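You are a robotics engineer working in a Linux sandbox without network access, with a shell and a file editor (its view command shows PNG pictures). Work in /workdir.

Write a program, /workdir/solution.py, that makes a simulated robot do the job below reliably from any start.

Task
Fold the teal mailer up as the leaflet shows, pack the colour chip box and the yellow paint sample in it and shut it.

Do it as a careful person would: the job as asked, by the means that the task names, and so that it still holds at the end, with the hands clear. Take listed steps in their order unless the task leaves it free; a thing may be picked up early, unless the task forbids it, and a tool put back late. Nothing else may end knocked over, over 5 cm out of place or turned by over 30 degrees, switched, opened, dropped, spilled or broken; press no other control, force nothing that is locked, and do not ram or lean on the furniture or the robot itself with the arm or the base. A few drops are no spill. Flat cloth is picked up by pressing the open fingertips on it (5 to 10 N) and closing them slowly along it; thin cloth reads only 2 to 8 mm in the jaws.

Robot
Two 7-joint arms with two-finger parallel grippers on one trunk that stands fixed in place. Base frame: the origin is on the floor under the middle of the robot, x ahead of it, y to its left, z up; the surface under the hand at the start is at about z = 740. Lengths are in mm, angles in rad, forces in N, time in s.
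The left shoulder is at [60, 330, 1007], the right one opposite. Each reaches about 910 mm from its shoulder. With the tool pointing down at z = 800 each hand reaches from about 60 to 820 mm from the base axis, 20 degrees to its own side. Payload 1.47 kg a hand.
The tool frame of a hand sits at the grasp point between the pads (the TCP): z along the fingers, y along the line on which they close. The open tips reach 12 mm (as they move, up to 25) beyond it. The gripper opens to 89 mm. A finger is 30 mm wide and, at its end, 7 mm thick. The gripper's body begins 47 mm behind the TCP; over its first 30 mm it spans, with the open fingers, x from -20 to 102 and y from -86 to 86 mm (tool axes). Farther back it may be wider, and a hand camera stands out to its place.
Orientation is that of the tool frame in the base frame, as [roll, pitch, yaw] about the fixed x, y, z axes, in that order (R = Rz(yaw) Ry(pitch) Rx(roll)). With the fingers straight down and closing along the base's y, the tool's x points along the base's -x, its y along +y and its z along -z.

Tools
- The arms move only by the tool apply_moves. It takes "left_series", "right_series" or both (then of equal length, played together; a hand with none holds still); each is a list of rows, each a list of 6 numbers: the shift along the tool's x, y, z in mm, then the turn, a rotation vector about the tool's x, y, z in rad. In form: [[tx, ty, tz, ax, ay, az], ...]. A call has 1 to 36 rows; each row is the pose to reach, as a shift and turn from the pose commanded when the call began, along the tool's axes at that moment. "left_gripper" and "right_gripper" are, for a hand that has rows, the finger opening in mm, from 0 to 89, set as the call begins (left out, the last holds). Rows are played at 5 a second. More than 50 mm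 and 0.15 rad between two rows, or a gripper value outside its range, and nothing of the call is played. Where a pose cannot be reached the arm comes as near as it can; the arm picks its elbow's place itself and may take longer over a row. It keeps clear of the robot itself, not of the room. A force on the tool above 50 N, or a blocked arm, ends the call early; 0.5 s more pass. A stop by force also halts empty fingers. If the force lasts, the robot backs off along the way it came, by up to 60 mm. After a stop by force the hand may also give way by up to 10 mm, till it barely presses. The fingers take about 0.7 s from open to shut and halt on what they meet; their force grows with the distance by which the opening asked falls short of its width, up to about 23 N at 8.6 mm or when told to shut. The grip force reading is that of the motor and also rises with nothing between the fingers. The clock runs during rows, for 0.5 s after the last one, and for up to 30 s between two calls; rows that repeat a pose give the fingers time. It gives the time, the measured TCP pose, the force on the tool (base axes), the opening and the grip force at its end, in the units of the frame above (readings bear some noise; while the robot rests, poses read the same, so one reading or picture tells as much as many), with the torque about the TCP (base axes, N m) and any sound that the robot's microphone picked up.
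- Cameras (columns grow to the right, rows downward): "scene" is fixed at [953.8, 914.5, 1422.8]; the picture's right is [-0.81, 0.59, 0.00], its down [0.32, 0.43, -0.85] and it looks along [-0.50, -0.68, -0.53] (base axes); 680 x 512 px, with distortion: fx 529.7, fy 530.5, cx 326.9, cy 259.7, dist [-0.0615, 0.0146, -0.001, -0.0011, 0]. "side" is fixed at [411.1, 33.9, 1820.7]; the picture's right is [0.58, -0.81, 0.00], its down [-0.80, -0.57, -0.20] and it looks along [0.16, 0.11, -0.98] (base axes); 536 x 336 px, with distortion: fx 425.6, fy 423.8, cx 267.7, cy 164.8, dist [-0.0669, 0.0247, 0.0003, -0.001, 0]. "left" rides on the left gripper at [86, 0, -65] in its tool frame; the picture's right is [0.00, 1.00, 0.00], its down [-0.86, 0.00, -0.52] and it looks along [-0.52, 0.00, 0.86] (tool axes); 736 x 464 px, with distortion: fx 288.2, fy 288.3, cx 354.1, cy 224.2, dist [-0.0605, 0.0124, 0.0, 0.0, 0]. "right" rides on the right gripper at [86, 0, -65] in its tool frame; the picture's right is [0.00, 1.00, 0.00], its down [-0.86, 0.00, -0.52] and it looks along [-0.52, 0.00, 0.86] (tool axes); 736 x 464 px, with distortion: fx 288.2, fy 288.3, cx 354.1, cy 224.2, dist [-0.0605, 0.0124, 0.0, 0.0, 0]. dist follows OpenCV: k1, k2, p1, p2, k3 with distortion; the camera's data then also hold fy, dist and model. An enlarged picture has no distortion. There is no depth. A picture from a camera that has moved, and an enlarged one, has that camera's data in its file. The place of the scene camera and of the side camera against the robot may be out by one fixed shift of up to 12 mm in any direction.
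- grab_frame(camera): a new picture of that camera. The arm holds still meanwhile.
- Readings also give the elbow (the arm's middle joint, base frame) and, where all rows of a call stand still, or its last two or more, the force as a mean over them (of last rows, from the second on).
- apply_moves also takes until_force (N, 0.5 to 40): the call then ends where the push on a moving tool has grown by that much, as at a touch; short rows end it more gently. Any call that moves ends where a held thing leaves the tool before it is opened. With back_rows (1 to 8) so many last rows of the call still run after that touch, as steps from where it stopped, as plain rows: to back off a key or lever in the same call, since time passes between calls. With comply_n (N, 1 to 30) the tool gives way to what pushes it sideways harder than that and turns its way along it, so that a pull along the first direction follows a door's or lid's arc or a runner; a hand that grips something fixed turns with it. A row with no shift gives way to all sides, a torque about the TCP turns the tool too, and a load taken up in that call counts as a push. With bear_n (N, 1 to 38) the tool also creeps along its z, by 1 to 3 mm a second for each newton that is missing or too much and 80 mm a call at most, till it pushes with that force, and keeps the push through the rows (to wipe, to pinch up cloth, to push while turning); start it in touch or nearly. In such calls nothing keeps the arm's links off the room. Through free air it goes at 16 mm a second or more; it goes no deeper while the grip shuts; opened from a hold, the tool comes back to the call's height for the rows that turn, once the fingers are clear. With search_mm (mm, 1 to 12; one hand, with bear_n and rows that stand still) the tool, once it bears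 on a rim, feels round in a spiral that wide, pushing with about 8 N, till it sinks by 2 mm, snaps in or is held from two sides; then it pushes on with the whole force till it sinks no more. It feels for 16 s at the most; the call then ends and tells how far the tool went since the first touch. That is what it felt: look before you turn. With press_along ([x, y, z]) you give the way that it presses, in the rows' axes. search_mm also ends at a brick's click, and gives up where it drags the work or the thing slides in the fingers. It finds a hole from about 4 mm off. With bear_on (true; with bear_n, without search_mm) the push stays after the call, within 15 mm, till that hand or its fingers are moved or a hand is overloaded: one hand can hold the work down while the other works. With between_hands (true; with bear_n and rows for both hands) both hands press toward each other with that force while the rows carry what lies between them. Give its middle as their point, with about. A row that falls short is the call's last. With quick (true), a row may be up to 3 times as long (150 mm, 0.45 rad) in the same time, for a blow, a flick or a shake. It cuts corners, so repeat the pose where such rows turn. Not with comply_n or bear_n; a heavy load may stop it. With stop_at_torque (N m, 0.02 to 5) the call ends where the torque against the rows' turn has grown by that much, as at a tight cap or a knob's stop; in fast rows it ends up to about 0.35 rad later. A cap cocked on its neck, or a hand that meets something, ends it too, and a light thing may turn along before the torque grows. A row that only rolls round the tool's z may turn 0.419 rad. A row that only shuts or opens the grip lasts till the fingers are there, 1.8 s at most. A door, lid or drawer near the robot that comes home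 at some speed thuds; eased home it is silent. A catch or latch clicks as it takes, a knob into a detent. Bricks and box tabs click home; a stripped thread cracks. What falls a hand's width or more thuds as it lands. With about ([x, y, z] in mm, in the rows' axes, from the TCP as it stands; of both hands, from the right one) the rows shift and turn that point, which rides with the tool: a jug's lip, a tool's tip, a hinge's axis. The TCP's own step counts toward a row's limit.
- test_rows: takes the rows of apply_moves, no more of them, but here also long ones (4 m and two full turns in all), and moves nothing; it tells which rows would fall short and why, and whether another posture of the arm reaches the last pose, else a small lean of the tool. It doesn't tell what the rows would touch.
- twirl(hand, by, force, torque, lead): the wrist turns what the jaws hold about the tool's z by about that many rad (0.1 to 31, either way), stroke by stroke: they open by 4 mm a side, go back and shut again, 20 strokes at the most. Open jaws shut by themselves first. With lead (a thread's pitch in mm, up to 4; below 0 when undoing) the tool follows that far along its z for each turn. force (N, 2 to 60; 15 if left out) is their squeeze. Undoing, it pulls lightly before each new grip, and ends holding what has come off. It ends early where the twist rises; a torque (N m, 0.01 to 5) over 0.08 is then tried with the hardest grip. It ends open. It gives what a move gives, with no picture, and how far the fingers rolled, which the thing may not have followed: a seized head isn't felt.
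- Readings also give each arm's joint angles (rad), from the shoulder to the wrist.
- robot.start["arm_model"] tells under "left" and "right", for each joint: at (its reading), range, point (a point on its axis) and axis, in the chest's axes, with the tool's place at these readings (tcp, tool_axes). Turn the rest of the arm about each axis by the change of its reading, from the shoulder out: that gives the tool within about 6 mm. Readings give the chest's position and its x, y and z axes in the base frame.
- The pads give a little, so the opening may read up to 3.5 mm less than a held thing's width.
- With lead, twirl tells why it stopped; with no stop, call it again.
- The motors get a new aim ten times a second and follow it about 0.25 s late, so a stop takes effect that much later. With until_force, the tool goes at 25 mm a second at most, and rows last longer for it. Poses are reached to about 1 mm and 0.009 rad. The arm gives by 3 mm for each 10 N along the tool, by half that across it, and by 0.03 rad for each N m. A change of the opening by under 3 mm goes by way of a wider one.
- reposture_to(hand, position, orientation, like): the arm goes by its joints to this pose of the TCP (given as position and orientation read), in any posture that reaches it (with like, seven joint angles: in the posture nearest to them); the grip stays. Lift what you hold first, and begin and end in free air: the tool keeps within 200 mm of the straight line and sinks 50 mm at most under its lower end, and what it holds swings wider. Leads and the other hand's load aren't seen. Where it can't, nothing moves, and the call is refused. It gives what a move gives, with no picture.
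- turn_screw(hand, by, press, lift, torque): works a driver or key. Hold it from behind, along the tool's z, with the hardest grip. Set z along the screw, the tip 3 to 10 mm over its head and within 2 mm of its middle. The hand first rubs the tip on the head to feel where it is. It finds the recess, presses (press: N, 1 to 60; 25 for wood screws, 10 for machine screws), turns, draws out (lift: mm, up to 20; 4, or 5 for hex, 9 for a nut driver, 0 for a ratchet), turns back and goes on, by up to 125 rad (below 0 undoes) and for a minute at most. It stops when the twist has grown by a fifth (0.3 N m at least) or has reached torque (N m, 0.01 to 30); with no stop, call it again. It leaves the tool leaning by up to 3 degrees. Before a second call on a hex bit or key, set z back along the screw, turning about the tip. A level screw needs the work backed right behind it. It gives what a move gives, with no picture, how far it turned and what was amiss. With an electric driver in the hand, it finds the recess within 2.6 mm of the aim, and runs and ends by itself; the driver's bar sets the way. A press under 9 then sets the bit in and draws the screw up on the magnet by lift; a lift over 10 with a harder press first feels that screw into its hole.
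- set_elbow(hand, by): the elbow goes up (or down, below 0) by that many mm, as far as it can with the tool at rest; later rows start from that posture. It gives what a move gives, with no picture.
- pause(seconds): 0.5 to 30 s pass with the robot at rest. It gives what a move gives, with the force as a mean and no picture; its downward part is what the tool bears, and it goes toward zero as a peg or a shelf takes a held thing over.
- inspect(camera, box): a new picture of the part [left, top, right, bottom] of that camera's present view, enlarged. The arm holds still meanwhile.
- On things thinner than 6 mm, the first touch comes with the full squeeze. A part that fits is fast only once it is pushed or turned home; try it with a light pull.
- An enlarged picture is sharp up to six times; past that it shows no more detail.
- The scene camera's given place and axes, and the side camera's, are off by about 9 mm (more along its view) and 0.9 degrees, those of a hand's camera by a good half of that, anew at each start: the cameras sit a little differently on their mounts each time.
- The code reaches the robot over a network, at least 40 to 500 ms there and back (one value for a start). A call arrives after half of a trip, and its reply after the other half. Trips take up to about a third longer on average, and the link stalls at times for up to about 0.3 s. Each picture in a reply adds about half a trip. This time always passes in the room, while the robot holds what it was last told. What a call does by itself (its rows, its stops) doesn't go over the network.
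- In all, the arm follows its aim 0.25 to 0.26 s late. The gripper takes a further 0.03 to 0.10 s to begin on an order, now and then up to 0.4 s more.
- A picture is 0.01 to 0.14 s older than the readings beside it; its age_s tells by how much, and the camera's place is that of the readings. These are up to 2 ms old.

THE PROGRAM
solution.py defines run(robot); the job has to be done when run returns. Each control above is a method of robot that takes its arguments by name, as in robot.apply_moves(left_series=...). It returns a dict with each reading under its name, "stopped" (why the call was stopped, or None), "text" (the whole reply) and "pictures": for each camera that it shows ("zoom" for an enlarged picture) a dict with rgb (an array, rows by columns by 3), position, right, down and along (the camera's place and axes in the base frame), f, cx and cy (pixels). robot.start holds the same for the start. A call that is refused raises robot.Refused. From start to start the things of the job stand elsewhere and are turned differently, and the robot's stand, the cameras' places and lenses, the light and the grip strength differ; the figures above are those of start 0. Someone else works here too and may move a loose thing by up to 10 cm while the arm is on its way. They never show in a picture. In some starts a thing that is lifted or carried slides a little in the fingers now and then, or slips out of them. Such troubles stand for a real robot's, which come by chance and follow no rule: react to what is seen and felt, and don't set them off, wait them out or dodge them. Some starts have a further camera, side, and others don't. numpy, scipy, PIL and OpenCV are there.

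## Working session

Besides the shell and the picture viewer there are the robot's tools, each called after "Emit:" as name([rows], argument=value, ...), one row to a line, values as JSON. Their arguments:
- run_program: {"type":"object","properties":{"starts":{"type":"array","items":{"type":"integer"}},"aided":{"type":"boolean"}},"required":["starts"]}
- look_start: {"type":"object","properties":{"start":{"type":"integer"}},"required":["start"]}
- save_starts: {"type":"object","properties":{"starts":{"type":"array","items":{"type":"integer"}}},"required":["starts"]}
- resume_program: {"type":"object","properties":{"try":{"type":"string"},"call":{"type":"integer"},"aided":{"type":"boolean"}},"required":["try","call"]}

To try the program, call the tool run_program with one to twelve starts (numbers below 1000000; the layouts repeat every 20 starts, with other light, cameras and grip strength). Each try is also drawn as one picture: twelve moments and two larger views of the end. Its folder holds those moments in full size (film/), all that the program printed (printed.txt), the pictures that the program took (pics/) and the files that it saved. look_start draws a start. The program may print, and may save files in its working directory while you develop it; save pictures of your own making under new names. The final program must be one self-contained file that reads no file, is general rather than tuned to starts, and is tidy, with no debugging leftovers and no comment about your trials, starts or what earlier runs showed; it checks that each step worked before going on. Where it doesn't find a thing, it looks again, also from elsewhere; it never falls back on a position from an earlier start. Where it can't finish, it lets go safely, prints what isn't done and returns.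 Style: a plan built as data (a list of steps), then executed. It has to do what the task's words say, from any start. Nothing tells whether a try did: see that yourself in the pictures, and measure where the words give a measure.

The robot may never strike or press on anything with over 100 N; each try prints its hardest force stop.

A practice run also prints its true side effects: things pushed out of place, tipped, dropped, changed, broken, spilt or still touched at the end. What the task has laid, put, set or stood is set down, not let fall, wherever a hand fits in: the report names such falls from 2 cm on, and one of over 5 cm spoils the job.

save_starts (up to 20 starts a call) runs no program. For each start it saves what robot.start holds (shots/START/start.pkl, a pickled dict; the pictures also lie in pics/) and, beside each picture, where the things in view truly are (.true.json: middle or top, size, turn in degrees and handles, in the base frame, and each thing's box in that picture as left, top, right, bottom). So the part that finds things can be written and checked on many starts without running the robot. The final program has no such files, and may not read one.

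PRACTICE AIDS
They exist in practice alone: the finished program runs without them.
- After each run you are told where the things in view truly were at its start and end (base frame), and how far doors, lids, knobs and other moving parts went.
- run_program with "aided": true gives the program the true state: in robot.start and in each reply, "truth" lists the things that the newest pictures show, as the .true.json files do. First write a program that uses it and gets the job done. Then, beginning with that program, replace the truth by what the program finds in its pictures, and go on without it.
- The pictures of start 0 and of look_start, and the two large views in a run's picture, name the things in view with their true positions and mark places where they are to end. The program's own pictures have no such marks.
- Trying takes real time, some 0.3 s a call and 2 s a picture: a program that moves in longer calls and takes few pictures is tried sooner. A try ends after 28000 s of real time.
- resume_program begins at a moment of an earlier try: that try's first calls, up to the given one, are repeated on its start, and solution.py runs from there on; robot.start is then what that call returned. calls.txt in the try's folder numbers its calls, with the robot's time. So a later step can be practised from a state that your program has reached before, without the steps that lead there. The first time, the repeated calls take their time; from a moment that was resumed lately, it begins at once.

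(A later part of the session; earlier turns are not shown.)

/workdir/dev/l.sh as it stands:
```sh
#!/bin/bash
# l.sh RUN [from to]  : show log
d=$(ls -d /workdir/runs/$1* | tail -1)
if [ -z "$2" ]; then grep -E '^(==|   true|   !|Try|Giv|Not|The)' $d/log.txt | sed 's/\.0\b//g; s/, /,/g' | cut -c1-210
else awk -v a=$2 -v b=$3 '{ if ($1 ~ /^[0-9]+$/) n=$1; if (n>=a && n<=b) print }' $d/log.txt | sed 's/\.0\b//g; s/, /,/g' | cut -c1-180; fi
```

```bash
cd /workdir; dev/l.sh 046
```

```text
== find the mailer and the goods call 13 t=21 cpu=0 E-394 clicks 0 M(550,85,-78.4)  | (589,459,-58) (542,-325,-25)
   true M(550,85,-78.4)  | (589,459,-58) (542,-325,-25)
== fold up the front wall call 48 t=93 cpu=1 E-351 clicks 0 M(541,40,90) FW=81 | (589,459,-58) (542,-325,-25)
   true M(541,40,90) FW=81 | (589,459,-58) (542,-325,-25)
   ! 71 stopped in row 3 (right hand): the held thing left the tool; the commanded pose is now the measured one
== fold up the back wall call 78 t=155 cpu=1 E-352 clicks 0 M(542,40,89.6) FW=81 BW=87 Lbe=-12 Rbe=-12 | (589,459,-58) (542,-325,-25)
   true M(542,40,89.6) Rbe=-12 FW=80 BW=85 Lbe=-12 | (589,459,-58) (542,-325,-25)
== fold in the right ears call 98 t=199 cpu=1 E-392 clicks 0 M(541,40,89.3) FW=81 BW=87 Lbe=-12 Rfe=85 Rbe=82 | (589,459,-58) (542,-325,-25)
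   true M(541,40,89.3) Rfe=85 Rbe=82 FW=81 BW=75 Lbe=-12 | (589,459,-58) (542,-325,-25)
== fold in the left ears call 117 t=242 cpu=2 E-350 clicks 0 M(540,40,89.3) FW=81 BW=87 Lfe=87 Lbe=66 Rfe=85 Rbe=82 | (589,459,-58) (542,-325,-25)
   true M(540,40,89.3) Rfe=85 Rbe=82 Lfe=87 FW=81 BW=73 Lbe=66 | (589,459,-58) (542,-325,-25)
== fold in the left ears call 136 t=285 cpu=2 E-347 clicks 0 M(539,40,89.3) FW=81 BW=87 Lfe=91 Lbe=85 Rfe=85 Rbe=82 | (589,459,-58) (542,-325,-25)
   true M(539,40,89.3) Rfe=85 Rbe=82 Lfe=91 FW=81 BW=70 Lbe=85 | (589,459,-58) (542,-325,-25)
   ! 160 heard: click
== roll in the left side wall call 169 t=342 cpu=2 E-347 clicks 1 M(538,42,89.3) FW=81 BW=87 Lfe=89 Lbe=89 Lh1=90 Lh2=87 Lh3=93 Rfe=85 Rbe=82 Rh1=7 | (589,459,-58) (542,-325,-25)
   true M(538,42,89.3) Rh1=7 Rfe=85 Rbe=82 Lfe=89 FW=90 Lh3=93 Lh2=87 Lh1=90 BW=85 Lbe=89 | (589,459,-58) (542,-325,-25)
   ! 192 heard: click
== roll in the right side wall call 203 t=397 cpu=2 E-411 clicks 2 M(537,40,89.3) FW=81 BW=87 Lfe=89 Lbe=89 Lh1=90 Lh2=86 Lh3=93 Rfe=89 Rbe=89 Rh1=90 Rh2=94 Rh3=85 | (589,459,-58) (542,-325,-25)
   true M(537,40,89.3) Rh3=85 Rh2=94 Rh1=90 Rfe=89 Rbe=89 Lfe=89 FW=90 Lh3=93 Lh2=86 Lh1=90 BW=86 Lbe=89 | (589,459,-58) (542,-325,-25)
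== pack the yellow paint sample call 228 t=439 cpu=3 E-330 clicks 2 M(537,40,89.3) FW=81 BW=87 Lfe=89 Lbe=89 Lh1=90 Lh2=86 Lh3=93 Rfe=89 Rbe=89 Rh1=90 Rh2=94 Rh3=85 | (536,80,2) (542,-325,-25)
   true M(537,40,89.3) Rh3=85 Rh2=94 Rh1=90 Rfe=89 Rbe=89 Lfe=89 FW=90 Lh3=93 Lh2=86 Lh1=90 BW=86 Lbe=89 | (536,80,2) (542,-325,-25)
== pack the colour chip box call 248 t=473 cpu=3 E-333 clicks 2 M(538,38,88.9) FW=81 BW=87 Lfe=89 Lbe=89 Lh1=90 Lh2=86 Lh3=93 Rfe=89 Rbe=89 Rh1=90 Rh2=94 Rh3=85 | (536,79,2) (533,15,-1)
   true M(538,38,88.9) Rh3=85 Rh2=94 Rh1=90 Rfe=89 Rbe=89 Lfe=89 FW=90 Lh3=93 Lh2=86 Lh1=90 BW=86 Lbe=89 | (536,79,2) (533,15,-1)
== fold the lid's left wing call 265 t=506 cpu=3 E-331 clicks 2 M(542,37,88.9) FW=81 BW=87 Lfe=89 Lbe=89 Lh1=90 Lh2=86 Lh3=93 Lwing=87 Rfe=89 Rbe=89 Rh1=90 Rh2=94 Rh3=85 | (541,78,1) (537,13,-2)
   true M(542,37,88.9) Rh3=85 Rh2=94 Rh1=90 Rfe=89 Rbe=89 Lfe=89 FW=90 Lh3=93 Lh2=86 Lh1=90 BW=86 Lbe=89 Lwing=87 | (541,78,1) (537,13,-2)
== fold the lid's right wing call 283 t=540 cpu=3 E-344 clicks 2 M(547,38,88.9) FW=81 BW=87 Lfe=89 Lbe=89 Lh1=90 Lh2=86 Lh3=93 Lwing=87 Rfe=89 Rbe=89 Rh1=90 Rh2=94 Rh3=85 Rwing=89 | (545,79,1) (541,15,-2)
   true M(547,38,88.9) Rh3=85 Rh2=94 Rh1=90 Rfe=89 Rbe=89 Lfe=89 FW=90 Lh3=93 Lh2=86 Lh1=90 Rwing=89 BW=87 Lbe=89 Lwing=87 | (545,79,1) (541,15,-2)
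== fold the tuck flap call 305 t=578 cpu=3 E-344 clicks 2 M(546,39,88.9) FW=81 BW=87 lid=-11 tuck=55 Lfe=89 Lbe=89 Lh1=90 Lh2=86 Lh3=93 Lwing=87 Rfe=89 Rbe=89 Rh1=90 Rh2=93 Rh3=86 Rwing=89 | (545,79,1) (540,15,
   true M(546,39,88.9) Rh3=86 Rh2=93 Rh1=90 Rfe=89 Rbe=89 Lfe=89 FW=88 Lh3=93 Lh2=86 Lh1=90 Rwing=89 BW=88 Lbe=89 Lwing=87 lid=-10 tuck=53 | (545,79,1) (540,15,-2)
   ! 330 stopped in row 4 (left hand): the held thing left the tool; the commanded pose is now the measured one
   ! 338 left hand out of reach,approached as far as the arm can: row 2 (row 2: joint 7 at its end (1 is at the shoulder); short by 4 mm and 0.087 rad)
Trying to shut the lid: out of reach.
   ! 343 left hand out of reach,approached as far as the arm can: row 2 (row 2: joint 7 at its end (1 is at the shoulder); short by 28 mm and 0.017 rad)
Giving up: out of reach.
Not done: shut the lid.
```

```bash
cd /workdir && dev/l.sh 046 306 343; grep "fly err" runs/046*/log.txt | sed 's/   fly err //' | tr '\n' ' ' | sed 's/\.0\b//g; s/, /,/g' | cut -c1-1500; awk '{t=$2-p; p=$2; k=$4; s[k]+=t; n[k]++} END{for(k in s) print k,n[k],s[k]}' runs/046*/calls.txt
```

```text
  306 hold_rim<shut_lid R[-55.4,-51.6,71.6] F[0.5,-0.4,0] w0.3 q6=0.8 E-312
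  307 touch<hold_rim R[-54.9,-51.2,66.4] F[0.4,-0.5,-0.2] w0.3 q6=0.8 E-310
  308 hold_rim<shut_lid R[-54.9,-52.1,66.4] F[-0.6,1.8,6.8] w0.3 q6=0.8 E-314
  309 fly<shut_lid L[111.4,43.4,244.9] F[0.1,0.1,0.3] w72.2 q6=0.9 R[-54.8,-52.1,66.4] F[-0.5,1.4,6.6] w0.3 q6=0.8 E-314
  310 fly<shut_lid L[19.3,59.6,243.6] F[0.1,0,-0.5] w72.2 q6=0.6 R[-54.8,-52,66.4] F[-0.9,1.5,7.2] w0.3 q6=0.8 E-314
   elbow left [   2.  249. 1288.] [  32.  303. 1301.] 
  312 fly<shut_lid L[-0.8,63.9,229.5] F[-0.1,-0.4,-0.4] w72.2 q6=0.6 R[-54.7,-52,66.4] F[-0.7,2,6.4] w0.3 q6=0.8 E-314
  313 fly<shut_lid L[-0.2,66.4,230.8] F[0.9,1.1,-0.6] w72.2 q6=0.6 R[-54.7,-52,66.4] F[-1.4,1.2,6.6] w0.3 q6=0.8 E-314
  314 shut_lid L[0.1,-21.2,154.2] F[-0.1,2.1,1.6] w72.5 q6=0.5 R[-54.5,-52.8,66.5] F[0.1,-0.9,5.1] w0.3 q6=0.8 E-314
  315 shut_lid L[0.8,-9.7,140.8] F[-0.7,0.7,1.9] w47.6 q6=0.6 R[-54.5,-52.7,66.5] F[-0.5,-0.2,5.9] w0.3 q6=0.8 E-314
  316 shut_lid L[-0.8,-20.5,125] F[0.9,0.3,2.7] w47.6 q6=0.9 R[-54.5,-52.8,66.5] F[-0.2,-1.2,6.8] w0.3 q6=0.8 E-314
  317 release_rim<shut_lid R[-148.6,-55.1,98.4] F[0.8,-0.8,-0.1] w0.3 q6=1 E-342
  318 shut_lid R[-168.6,58.6,97.5] F[-0,0.6,0.4] w0.3 q6=1 E-339
  319 fly<shut_lid R[-136.2,94.2,76.7] F[-0.4,0.4,0] w0.3 q6=0.5 E-309
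  320 fly<shut_lid R[-119.8,113,65.9] F[-0.4,-0.3,-0.1] w0.3 q6=0.5 E-299
  321 shut_lid L[-0.8,-21.5,124.8] F[-0.6,-0.2,2.7] w48 q6=0.9 R[10.4,65,36.7] F[0.7,-0.7,-0.1] w0.3 q6=0.4 E-211
  322 shut_lid L[0.6,-24.1,110.7] F[-0.8,-0.7,1.5] w47.7 q6=1.1 E-211
  323 shut_lid L[-0.2,-22,99.4] F[1.6,-2.8,2.6] w48.2 q6=1.3 E-211
  324 shut_lid L[-0.2,-13.8,91.6] F[-1,-3,2.7] w48.2 q6=1.2 E-211
  325 shut_lid L[-0.3,-16.6,84.8] F[1.4,-1,2.8] w48.2 q6=1.4 E-211
  326 shut_lid L[-0.5,-20.9,77.9] F[0.3,-1,0.9] w48.5 q6=1.6 E-211
  327 shut_lid L[-0.1,-20.6,75.5] F[0.3,-4.1,5.3] w49.3 q6=1.4 R[10.4,66.6,37.2] F[1.3,3,-0.4] w0.3 q6=0.4 E-209
  328 shut_lid L[-0.1,-22.2,72.7] F[-0.7,-3.2,4] w49.3 q6=1.2 R[10.3,66.5,37.2] F[-0.4,2.6,-0.7] w0.3 q6=0.4 E-209
  329 shut_lid L[0.2,-23.2,70.3] F[0.5,-2.7,5.8] w49.3 q6=1 R[10.4,66.3,37.1] F[1.1,2.5,-0.5] w0.3 q6=0.4 E-208
   ! 330 stopped in row 4 (left hand): the held thing left the tool; the commanded pose is now the measured one
  330 shut_lid L[-0.2,-23.3,66.2] F[-1.5,-0.4,1.7] w48.5 q6=0.9 E-208
  331 shut_lid L[0.1,-22.3,64.1] F[1.1,0,3.1] w48.5 q6=0.9 E-208
  332 shut_lid L[-1.7,-18.6,61.9] F[1.6,2.9,6.4] w49.3 q6=0.7 E-208
  333 shut_lid L[-0.7,-21.3,119.5] F[0.4,0,0.3] w48 q6=0.8 R[-40,115.7,77.4] F[-0.8,-0.2,0.4] w0.3 q6=0.4 E-270
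  334 shut_lid R[-140.6,115.7,97.2] F[0.6,0.5,0.2] w0.3 q6=0.4 E-338
  335 fly<stand_by L[36.2,-11.7,122.7] F[-0.5,0.6,-0.6] w0 q6=0.6 R[-175.7,45.9,141.5] F[0.4,-0.1,-0.6] w0.3 q6=0.8 E-326
  336 fly<stand_by L[75.8,-0.2,128.6] F[0.1,-0.4,0] w0 q6=1.1 R[-189.2,21.3,150] F[-0.4,0.5,0.1] w0.3 q6=1.1 E-293
   elbow left [ 115.  148. 1238.] [ 116.  152. 1240.] 
   ! 338 left hand out of reach,approached as far as the arm can: row 2 (row 2: joint 7 at its end (1 is at the shoulder); short by 4 mm and 0.087 rad)
  338 fly<stand_by L[80.7,0.7,130] F[0.3,0,0.3] w0 q6=1.6 E-293
Trying to shut the lid: out of reach.
  339 grip<clear_hands L[81.2,1.3,128.4] F[-0.1,0,-0.2] w12 q6=1.6 E-293
  340 clear_hands L[102,8.5,185.4] F[-0.8,-0.7,-0.1] w12 q6=1.7 E-293
  341 grip<clear_hands R[-188.3,21.3,149.7] F[0,-0.1,-0.3] w11.9 q6=1.1 E-293
  342 clear_hands R[-230.4,20.9,191.6] F[-0.3,0.2,-0.2] w11.9 q6=1.2 E-315
   ! 343 left hand out of reach,approached as far as the arm can: row 2 (row 2: joint 7 at its end (1 is at the shoulder); short by 28 mm and 0.017 rad)
  343 fly<stand_by L[101.8,8.3,209.3] F[0.4,0.6,-0.1] w0 q6=1.9 R[-230.9,19,242.3] F[-0.1,-0.2,-0.6] w0.1 q6=1.3 E-332
Giving up: out of reach.
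Not done: shut the lid.
grab_frame 47 18.1
reposture_to 2 10.7
set_elbow 6 8.4
apply_moves 288 610.1
```

```bash
cd /workdir && ls dev dev/f runs | head -100 && wc dev/f/*
```

```text
dev:
aid.py
build.sh
f
geo.py
l.sh
lib0.py
log.py
mk.sh
mock.py
ortho.py
p.sh
sheet.py
st.py

dev/f:
10_base.py
20_arms.py
30_model.py
40_eyes.py
50_job.py
60_steps.py
70_plan.py

runs:
002_start5
003_start17
004_start13
005_start13
006_start9
007_start9
008_start9
009_start9
010_start9
011_start9
012_start9
013_start9
014_start9
015_start9
016_start9
017_start9
018_start9
019_start9
020_start9
021_start9
022_start9
023_start9
024_start9
025_start9
026_start9
027_start9
028_start9
029_start9
030_start9
031_start9
032_start9
033_start9
034_start9
035_start9
036_start9
037_start9
038_start9
039_start9
040_start9
041_start9
042_start9
043_start9
044_start9
045_start9
046_start2
  119   461  3245 dev/f/10_base.py
  192  1103  9373 dev/f/20_arms.py
   72   484  3429 dev/f/30_model.py
    6     6   121 dev/f/40_eyes.py
   71   388  3374 dev/f/50_job.py
  544  3255 25329 dev/f/60_steps.py
   92   337  3222 dev/f/70_plan.py
 1096  6034 48093 total
```

```bash
cd /workdir && cat dev/f/10_base.py dev/f/20_arms.py dev/f/30_model.py
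```

```text
"""Folds the teal mailer, packs the two colour samples in it and shuts it.

The job is the list PLAN at the end of this file. Each step has an action and a check. An action
begins and ends with both hands standing by, from where their cameras measure the mailer's place
and the angles of its creases; the check reads these, and the action is repeated if it fails.

Lengths are in mm, forces in N, angles in degrees. Poses are 4 x 4 matrices in the base frame.
The mailer's frame lies on the table under the middle of its floor: Y points to the lid, X along
the front wall. A "side" is +1 for the left hand and the mailer's +X end, -1 for the others.
"""
import re
from collections import namedtuple
from contextlib import suppress
from functools import partial

import cv2
import numpy as np
from scipy.spatial import ConvexHull
from scipy.spatial.transform import Rotation

LEFT, RIGHT = 1, -1
SIDES = (LEFT, RIGHT)
HAND = {LEFT: "left", RIGHT: "right"}
SHOULDER = {side: np.array([60.0, side * 330.0, 1007.0]) for side in SIDES}
DOWN = (0, 0, -1)
TABLE_Z = 740.0


class Trouble(Exception):
    """An action cannot go on as planned."""


def require(condition, message):
    if not condition:
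        raise Trouble(message)


# ------------------------------------------------------------------------------------ geometry

def vec(*values):
    return np.array(values, float)


def unit(v):
    return np.asarray(v, float) / np.linalg.norm(v)


def cos_sin(angle):
    return np.cos(np.radians(angle)), np.sin(np.radians(angle))


def heading(v):
    return np.degrees(np.arctan2(v[1], v[0]))


def wrapped(angle, period=360):
    return (angle + period / 2) % period - period / 2


def pose(rotation, position):
    matrix = np.eye(4)
    matrix[:3, :3], matrix[:3, 3] = rotation, position
    return matrix


def inverse(p):
    return pose(p[:3, :3].T, -p[:3, :3].T @ p[:3, 3])


def transform(p, points):
    return np.asarray(points, float) @ p[:3, :3].T + p[:3, 3]


def turned(axis, angle, about=(0, 0, 0)):
    """The motion that turns by an angle round an axis through a point."""
    rotation = Rotation.from_rotvec(np.asarray(axis, float) * np.radians(angle)).as_matrix()
    return pose(rotation, about - rotation @ about)


def shifted(p, by):
    return pose(p[:3, :3], p[:3, 3] + by)


def raised(p, by):
    return shifted(p, (0, 0, by))


def backed(p, by):
    """A tool pose drawn back along its fingers."""
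    return shifted(p, -by * p[:3, 2])


def lying(x, y, yaw, z=TABLE_Z):
    return shifted(turned((0, 0, 1), yaw), (x, y, z))


def yaw_of(p):
    return heading(p[:3, 0])


def axes(z, x):
    """The rotation with this z axis whose x axis is nearest to the given one."""
    z = unit(z)
    x = unit(np.asarray(x, float) - z * np.dot(x, z))
    return np.c_[x, np.cross(z, x), z]


def turn_between(a, b):
    return Rotation.from_matrix(a[:3, :3].T @ b[:3, :3]).as_rotvec()


def gap(a, b):
    """Distance and angle (in rad) between two poses."""
    return np.linalg.norm(a[:3, 3] - b[:3, 3]), np.linalg.norm(turn_between(a, b))


def blend(a, b, share):
    rotation = a[:3, :3] @ Rotation.from_rotvec(turn_between(a, b) * share).as_matrix()
    return pose(rotation, a[:3, 3] + (b[:3, 3] - a[:3, 3]) * share)


# ---------------------------------------------------------------------------------------- arms

PAD = 15.0          # half the width of a finger pad
WRIST = 270.0       # distance of the wrist behind the TCP
REACH = 700.0       # how far from its shoulder, seen from above, a wrist works well
MAX_ROWS = 36


def finger_length(width):
    """How far the finger ends lie beyond the TCP at this opening."""
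    return np.sqrt(55.0 ** 2 - (max(width, 0) / 2 - 9) ** 2) - 30


def tool_pose(tip, along, camera, width=0, offset=(0, 0)):
    """The pose that puts the finger ends (or a point beside them, in tool x and y) at a place."""
    rotation = axes(along, camera)
    return pose(rotation, tip - rotation @ vec(*offset, finger_length(width)))


def to_wrist(side, tool):
    return (transform(tool, (0, 0, -WRIST)) - SHOULDER[side])[:2]


def stretch(side, tool):
    return np.linalg.norm(to_wrist(side, tool))


def tilt_and_spin(side, tool, roll=0):
    """Splits an orientation into a tilt from straight down and the heading of the camera.

    The heading is counted from the arm's own direction and the last joint's roll, so that a
    change from one heading to another never takes that joint past its end.
    """
    along = tool[:3, 2]
    axis = np.cross(DOWN, along)
    size = np.linalg.norm(axis)
    tilt = axis * np.arctan2(size, -along[2]) / max(size, 1e-9)
    expected = heading(to_wrist(side, tool)) - np.degrees(roll)
    camera = heading(Rotation.from_rotvec(-tilt).apply(tool[:3, 0]))
    return tilt, expected + wrapped(camera - expected)


def flight(side, start, roll, goal, height):
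    """Waypoints that rise to a height, swing the hand round and come down on the goal."""
    a, b = (raised(p, max(0, height - p[2, 3])) for p in (start, goal))
    (tilt_a, spin_a), (tilt_b, spin_b) = tilt_and_spin(side, a, roll / 2), tilt_and_spin(side, b)
    turn = np.radians(abs(spin_b - spin_a)) + np.linalg.norm(tilt_b - tilt_a)
    count = int(max(turn / 0.135, gap(a, b)[0] / 44)) + 1
    way = [a]
    for share in np.arange(1, count + 1) / count:
        upright = axes(DOWN, (*cos_sin(spin_a + (spin_b - spin_a) * share), 0))
        tilt = Rotation.from_rotvec(tilt_a + (tilt_b - tilt_a) * share).as_matrix()
        way.append(pose(tilt @ upright, a[:3, 3] + (b[:3, 3] - a[:3, 3]) * share))
    return way + [goal]


def in_rows(ways, step, turn):
    """Cuts the hands' waypoints into equally many rows, none longer than a step or a turn."""
    legs = max(2, *(len(way) for way in ways.values()))
    ways = {side: way + way[-1:] * (legs - len(way)) for side, way in ways.items()}
    rows = {side: [] for side in ways}
    for leg in range(1, legs):
        gaps = np.array([gap(way[leg - 1], way[leg]) for way in ways.values()])
        count = max(1, int(np.ceil((gaps / (step, turn)).max() - 1e-6)))
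        for side, way in ways.items():
            rows[side] += [blend(way[leg - 1], way[leg], (k + 1) / count) for k in range(count)]
    return rows


class Arms:
    """Moves the hands through poses given in the base frame and keeps the latest readings."""

    def __init__(self, robot):
        self.robot = robot
        self.reading = None
        self.at = {}                # measured tool poses
        self.carrying = None        # the hand that holds one of the goods
        self.clicks = 0
        self.note(robot.start)
        self.aim = dict(self.at)    # commanded tool poses

    def note(self, reply):
        self.clicks += bool(re.search(r"heard.*click", reply.get("text", "")))
        if "left_position" in reply:
            self.reading = reply
            for side, hand in HAND.items():
                rotation = Rotation.from_euler("xyz", reply[hand + "_orientation"]).as_matrix()
                self.at[side] = pose(rotation, reply[hand + "_position"])
        return reply

    def call(self, control, **arguments):
        try:
            return self.note(getattr(self.robot, control)(**arguments))
        except self.robot.Refused as refusal:
            raise Trouble(f"{control} was refused: {refusal}") from refusal

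    def width(self, side):
        return self.reading[HAND[side] + "_gripper_width"]

    def joints(self, side):
        return self.reading[HAND[side] + "_joint angles"]

    def force(self, side):
        return np.array(self.reading.get(HAND[side] + "_mean force", self.reading[HAND[side] + "_force"]))

    def tip(self, side, offset=(0, 0)):
        return transform(self.at[side], (*offset, finger_length(self.width(side))))

    def move(self, ways, grips=None, step=45, turn=0.14, dwell=0, **options):
        """Takes the hands through their waypoints together; tells whether a touch ended it."""
        grips = grips or {}
        ways = {side: [self.aim[side]] + list(ways.get(side, [])) for side in {*ways, *grips}}
        rows = {side: way + way[-1:] * dwell for side, way in in_rows(ways, step, turn).items()}
        openings = {HAND[side] + "_gripper": float(width) for side, width in grips.items()}
        while any(rows.values()):
            series = {HAND[side] + "_series": [self.row(side, p) for p in way[:MAX_ROWS]]
                      for side, way in rows.items()}
            reply = self.call("apply_moves", **series, **openings, **options)
            stopped = reply["stopped"] or ("out of reach" if "out of reach" in reply["text"] else None)
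            if not stopped:
                self.aim.update({side: way[:MAX_ROWS][-1] for side, way in rows.items()})
                rows, openings = {side: way[MAX_ROWS:] for side, way in rows.items()}, {}
                continue
            self.aim.update({side: self.at[side] for side in rows})
            if "left the tool" not in stopped:
                require("until_force" in options and reply["stopped"], stopped)
                return True
            require(self.carrying not in rows, "it slipped out of the fingers")
            # The fingers only came off the card that they pressed on: play the remaining rows.
            played = int(re.search(r"\d+|$", stopped).group() or 1)
            rows = in_rows({side: [self.aim[side]] + (way[played:] or way[-1:])
                            for side, way in rows.items()}, step, turn)
        return False

    def row(self, side, goal):
        change = inverse(self.aim[side]) @ goal
        return [*change[:3, 3].tolist(), *turn_between(np.eye(4), change).tolist()]

    def go(self, side, *way, grip=None, **options):
        return self.move({side: way}, None if grip is None else {side: grip}, **options)

    def grip(self, side, width):
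        self.go(side, grip=width, dwell=4 if width == 0 else 2)
        return self.width(side)

    def fly(self, goals, grips=None, height=0):
        """Goes through free air to the goals, with the elbows up and so away from the walls."""
        ways = {side: flight(side, self.aim[side], self.joints(side)[6], goal, height)
                for side, goal in goals.items()}
        while any(ways.values()):
            self.move({side: way[:9] for side, way in ways.items() if way}, grips, step=49, turn=0.149)
            for side in [side for side in ways if ways[side]]:
                self.raise_elbow(side)
            ways, grips = {side: way[9:] for side, way in ways.items()}, None
        astray = [side for side in goals if np.greater(gap(self.at[side], goals[side]), (2, 0.012)).any()]
        if astray:
            self.aim.update({side: self.at[side] for side in astray})
            self.move({side: [goals[side]] for side in astray})

    def fly_to(self, side, goal, grip=None, height=0):
        self.fly({side: goal}, None if grip is None else {side: grip}, height)

    def reposture(self, side, goal):
        """Goes by the joints to a goal high in the air, into the posture with the elbow on top."""
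        outward = np.radians(heading(to_wrist(side, goal)))
        roll = outward - np.radians(tilt_and_spin(side, goal)[1])
        reply = self.call("reposture_to", hand=HAND[side], position=goal[:3, 3].tolist(),
                          orientation=Rotation.from_matrix(goal[:3, :3]).as_euler("xyz").tolist(),
                          like=[float(outward), 0.2, 0.0, 2.0, 0.0, 1.0, float(roll)])
        self.aim[side] = self.at[side]
        require(not reply["stopped"], reply["stopped"])

    def raise_elbow(self, side):
        outward = unit(to_wrist(side, self.at[side]))
        elbow = self.reading[HAND[side] + "_elbow"] - SHOULDER[side]
        if abs(outward[0] * elbow[1] - outward[1] * elbow[0]) > 70:
            self.call("set_elbow", hand=HAND[side], by=150)

    def touch(self, side, goal, force=2.0):
        """Creeps toward the goal; tells whether the hand met something on the way."""
        return self.go(side, goal, step=2, until_force=force)

    def hold_down(self, side, goal, force):
        """Touches what lies at the goal and keeps pressing on it until the hand is moved."""
        require(self.touch(side, raised(goal, -6)), "there is nothing under the holding hand")
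        # A pressing arm drifts away from its shoulder, so it presses a little toward it.
        along = vec(*-0.45 * unit((goal[:3, 3] - SHOULDER[side])[:2]), -1)
        press = self.aim[side][:3, :3].T @ unit(along)
        self.go(side, dwell=5, bear_n=force, bear_on=True, press_along=press.tolist())
        self.aim[side] = self.at[side]


# ------------------------------------------------------------------------- the mailer and goods

BOARD = 3.0         # thickness of the card
WALL_Y = 51.5       # creases of the front and back wall
SIDE_X = 83.0       # creases of the side walls
HEIGHT = 58.5       # of a wall, from crease to crease
LID = 99.0          # length of the lid, from its hinge to the tuck flap
MIDDLE = vec(0, 40, 0)      # centre of the smallest circle round the flat blank

Panel = namedtuple("Panel", "parent hinge axis outline")


def mirrored(half):
    return half + [(-x, y) for x, y in reversed(half)]


def named(part, side):
    return f"{HAND[side]} {part}"


def blank_panels():
    """The panels of the flat blank; each folds up about its hinge by a positive angle."""
    notch = [(10.5 * c, -109.3 + 10.5 * s) for c, s in map(cos_sin, (0, 30, 60, 85))]
    corner = [(47 + 20 * c, 241.5 + 20 * s) for c, s in map(cos_sin, (0, 22, 45, 68, 90))]
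    curve = [(71.7 + 52.5 * s, 171.9 - 59.9 * c) for c, s in map(cos_sin, np.linspace(0, 71.6, 7))]
    ear = [(79.7, 54.5), (123, 54.5), (126, 57.5), (126, 92), (104, 107), (79.7, 107)]
    panels = {
        "floor": Panel(None, (0, 0), (1, 0), mirrored([(83, -51.5), (83, 51.5)])),
        "front wall": Panel("floor", (0, -51.5), (-1, 0), mirrored([(79.7, -51.5), (79.7, -109.3)] + notch)),
        "back wall": Panel("floor", (0, 51.5), (1, 0), mirrored([(79.7, 51.5), (79.7, 110)])),
        "lid": Panel("back wall", (0, 110), (1, 0), mirrored([(71.7, 110), (71.7, 209)])),
        "tuck flap": Panel("lid", (0, 209), (1, 0), mirrored([(67, 209)] + corner)),
    }
    for side in SIDES:
        for part, parent, outline in (
                ("front ear", "front wall", [(x, -y) for x, y in ear]),
                ("back ear", "back wall", ear),
                ("outer wall", "floor", [(83, -52.5), (141.5, -52.5), (141.5, 52.5), (83, 52.5)]),
                ("wall top", named("outer wall", side), [(141.5, -48), (148.5, -48), (148.5, 48), (141.5, 48)]),
                ("inner wall", named("wall top", side), [(148.5, -48), (204, -45), (204, -8.5), (207.5, -8.5),
                                                         (207.5, 8.5), (204, 8.5), (204, 45), (148.5, 48)]),
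                ("wing", "lid", curve + [(121.5, 185), (71.7, 202)])):
            outline = [(side * x, y) for x, y in outline]
            panels[named(part, side)] = Panel(parent, (outline[0][0], 0), (0, -side), outline)
    return panels


PANELS = blank_panels()


def panel_poses(angles):
    """Where each panel is in the mailer's frame when the creases stand at these angles."""
    poses = {}
    for name, panel in PANELS.items():
        fold = turned((*panel.axis, 0), angles[name], vec(*panel.hinge, BOARD / 2))
        poses[name] = poses[panel.parent] @ fold if panel.parent else fold
    return poses


def distance_from_blank(point):
    """How far a point of the mailer's frame lies outside the flat blank."""
    where = (float(point[0]), float(point[1]))
    return min(-cv2.pointPolygonTest(np.float32(panel.outline), where, True) for panel in PANELS.values())


# set_x is where the hand sets it down in the mailer, and final_x where it is then pushed.
Good = namedtuple("Good", "name length width height grip_z set_x final_x")
SAMPLE = Good("yellow paint sample", 76, 40, 20, 5.5, 20, 40)
CHIP_BOX = Good("colour chip box", 70, 45, 17, 8.0, -22, -22)
GOODS = (SAMPLE, CHIP_BOX)
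```

```bash
cd /workdir && cat dev/f/50_job.py dev/f/70_plan.py; cat dev/build.sh
```

```text
# -------------------------------------------------------------------------------------- the job

# The mailer is folded with its lid toward the robot, where the lid reaches over the table's edge.
WORKPLACE = lying(540, 40, 90)
TURNING_PLACE = vec(470, 40)


class Job:
    """What is known of the mailer and the goods, and tool poses relative to the mailer."""

    def __init__(self, robot):
        self.arms = Arms(robot)
        self.eyes = Eyes(self.arms, robot.start["pictures"])
        self.mailer = None                          # its pose
        self.angles = dict.fromkeys(PANELS, 0.0)    # of its creases
        self.goods = {}                             # their poses
        self.finished = set()                       # actions that ran to their end

    def local(self, point):
        return transform(inverse(self.mailer), point)

    def tool(self, tip, along, camera, width=0, offset=(0, 0)):
        return self.mailer @ tool_pose(tip, along, camera, width, offset)

    def sidelong(self, side, x, y, z, lean, width=0, offset=(0, 0)):
        """The hand comes from its own end of the mailer, with the camera toward the front."""
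        c, s = cos_sin(lean)
        return self.tool((side * x, y, z), (-side * s, 0, -c), (0, -1, 0), width, offset)

    def moved(self, tool, motion):
        """A tool pose after a motion given in the mailer's frame."""
        return self.mailer @ motion @ inverse(self.mailer) @ tool

    def stand_by(self, *sides, height=0):
        """Takes hands to where they are clear of the mailer and their cameras see it."""
        ahead = 0 if self.mailer is None else np.clip(transform(self.mailer, MIDDLE)[0] - 520, 0, 100)
        place = shifted(WORKPLACE, (ahead, 0, 0))
        goals = {side: place @ tool_pose((side * 190, 20, 150), (-side, 0, -1), (0, -1, 0)) for side in sides}
        for side in sides:
            if self.arms.joints(side)[5] < 0:
                self.unwind(side)
        self.arms.fly(goals, dict.fromkeys(sides, 0), height)

    def unwind(self, side):
        """Brings an arm whose wrist has bent over backward into its usual posture, high beside the work."""
        with suppress(Trouble):
            self.arms.go(side, raised(self.arms.aim[side], 1020 - self.arms.aim[side][2, 3]))
        self.arms.reposture(side, pose(axes(DOWN, (1, 0, 0)), (480, 40 + side * 280, 1040)))

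    def survey(self, changed=()):
        """Measures the mailer's pose and the angles of the named creases."""
        views = [self.eyes.look(side) for side in SIDES]
        self.mailer, self.angles = self.eyes.measure_mailer(views, self.mailer, self.angles, changed)
        return views

    def clear_hands(self):
        """Lets go of whatever is held and takes the hands out of the way."""
        arms = self.arms
        if arms.carrying:
            side, arms.carrying = arms.carrying, None
            if arms.width(side) > 15:
                arms.touch(side, raised(arms.aim[side], TABLE_Z - arms.tip(side)[2]), 3)
                arms.grip(side, min(89, arms.width(side) + 10))
        for side in SIDES:
            if arms.tip(side)[2] < TABLE_Z + 230:
                with suppress(Trouble):
                    arms.grip(side, min(89, max(arms.width(side), 0) + 12))
                    arms.go(side, backed(arms.aim[side], 60), step=20)
        self.stand_by(*SIDES, height=1000)


# ------------------------------------------------------------------------------------- the plan

# An action is repeated until its check holds. "creases" are those that the action changes.
Step = namedtuple("Step", "goal action check creases")
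TRIES = 4


def creases_within(low, high, *creases):
    return lambda job: all(low <= job.angles[crease] <= high for crease in creases)


def crease_step(goal, action, low, high, *creases):
    return Step(goal, action, creases_within(low, high, *creases), creases)


def ears_step(side):
    return crease_step(f"fold in the {HAND[side]} ears", partial(fold_ears, side=side), 72, 115,
                       named("front ear", side), named("back ear", side))


def side_wall_step(side):
    return crease_step(f"roll in the {HAND[side]} side wall", partial(roll_side_wall, side=side), 72, 108,
                       *(named(part, side) for part in ("outer wall", "wall top", "inner wall")))


def wing_step(side):
    return crease_step(f"fold the lid's {HAND[side]} wing", partial(fold_wing, side=side), 84, 115,
                       named("wing", side))


def packing_step(good):
    def is_inside(job):
        place = job.goods[good]
        return place is not None and (np.abs(job.local(place[:3, 3])[:2]) < (55, 25)).all()

    return Step(f"pack the {good.name}", partial(pack, good=good), is_inside, ())


PLAN = [
    Step("find the mailer and the goods", look_around, lambda job: len(job.goods) == len(GOODS), ()),
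    Step("move the goods out of the way", make_room, lambda job: not goods_in_the_way(job), ()),
    Step("bring the front wall within reach", push_nearer, lambda job: not push_needed(job.mailer), ()),
    crease_step("fold up the front wall", fold_front_wall, 74, 110, "front wall"),
    crease_step("fold up the back wall", fold_back_wall, 76, 110, "back wall"),
    ears_step(RIGHT),
    ears_step(LEFT),
    side_wall_step(LEFT),
    side_wall_step(RIGHT),
    packing_step(SAMPLE),
    packing_step(CHIP_BOX),
    wing_step(LEFT),
    wing_step(RIGHT),
    crease_step("fold the tuck flap", fold_tuck, 40, 75, "tuck flap"),
    crease_step("shut the lid", shut_lid, 82, 100, "lid"),
]


def take_stock(job, step):
    """Looks at the mailer and the goods after an action."""
    views = job.survey(step.creases)
    for good in job.goods:
        job.goods[good] = job.eyes.find_good(good, views, near=job.goods[good])


def carry_out(job, step):
    """Tries a step until its check holds; tells whether it does."""
    for _ in range(TRIES):
        try:
            if step.check(job):
                return True
            step.action(job)
        except Trouble as trouble:
            print(f"Trying to {step.goal}: {trouble}.")
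            job.clear_hands()
        take_stock(job, step)
    return step.check(job)


def run(robot):
    job = Job(robot)
    for index, step in enumerate(PLAN):
        try:
            done = carry_out(job, step)
        except Trouble as trouble:
            print(f"Giving up: {trouble}.")
            done = False
        if not done:
            print("Not done: " + "; ".join(later.goal for later in PLAN[index:]) + ".")
            return
    print("The mailer is folded, packed and shut.")
#!/bin/bash
# usage: build.sh [addon files in dev/]  -> solution.py
cd /workdir
cat dev/f/[1-7]*.py > solution.py
for a in "$@"; do cat dev/$a.py >> solution.py; done
python3 -m py_compile solution.py && wc -l solution.py
```

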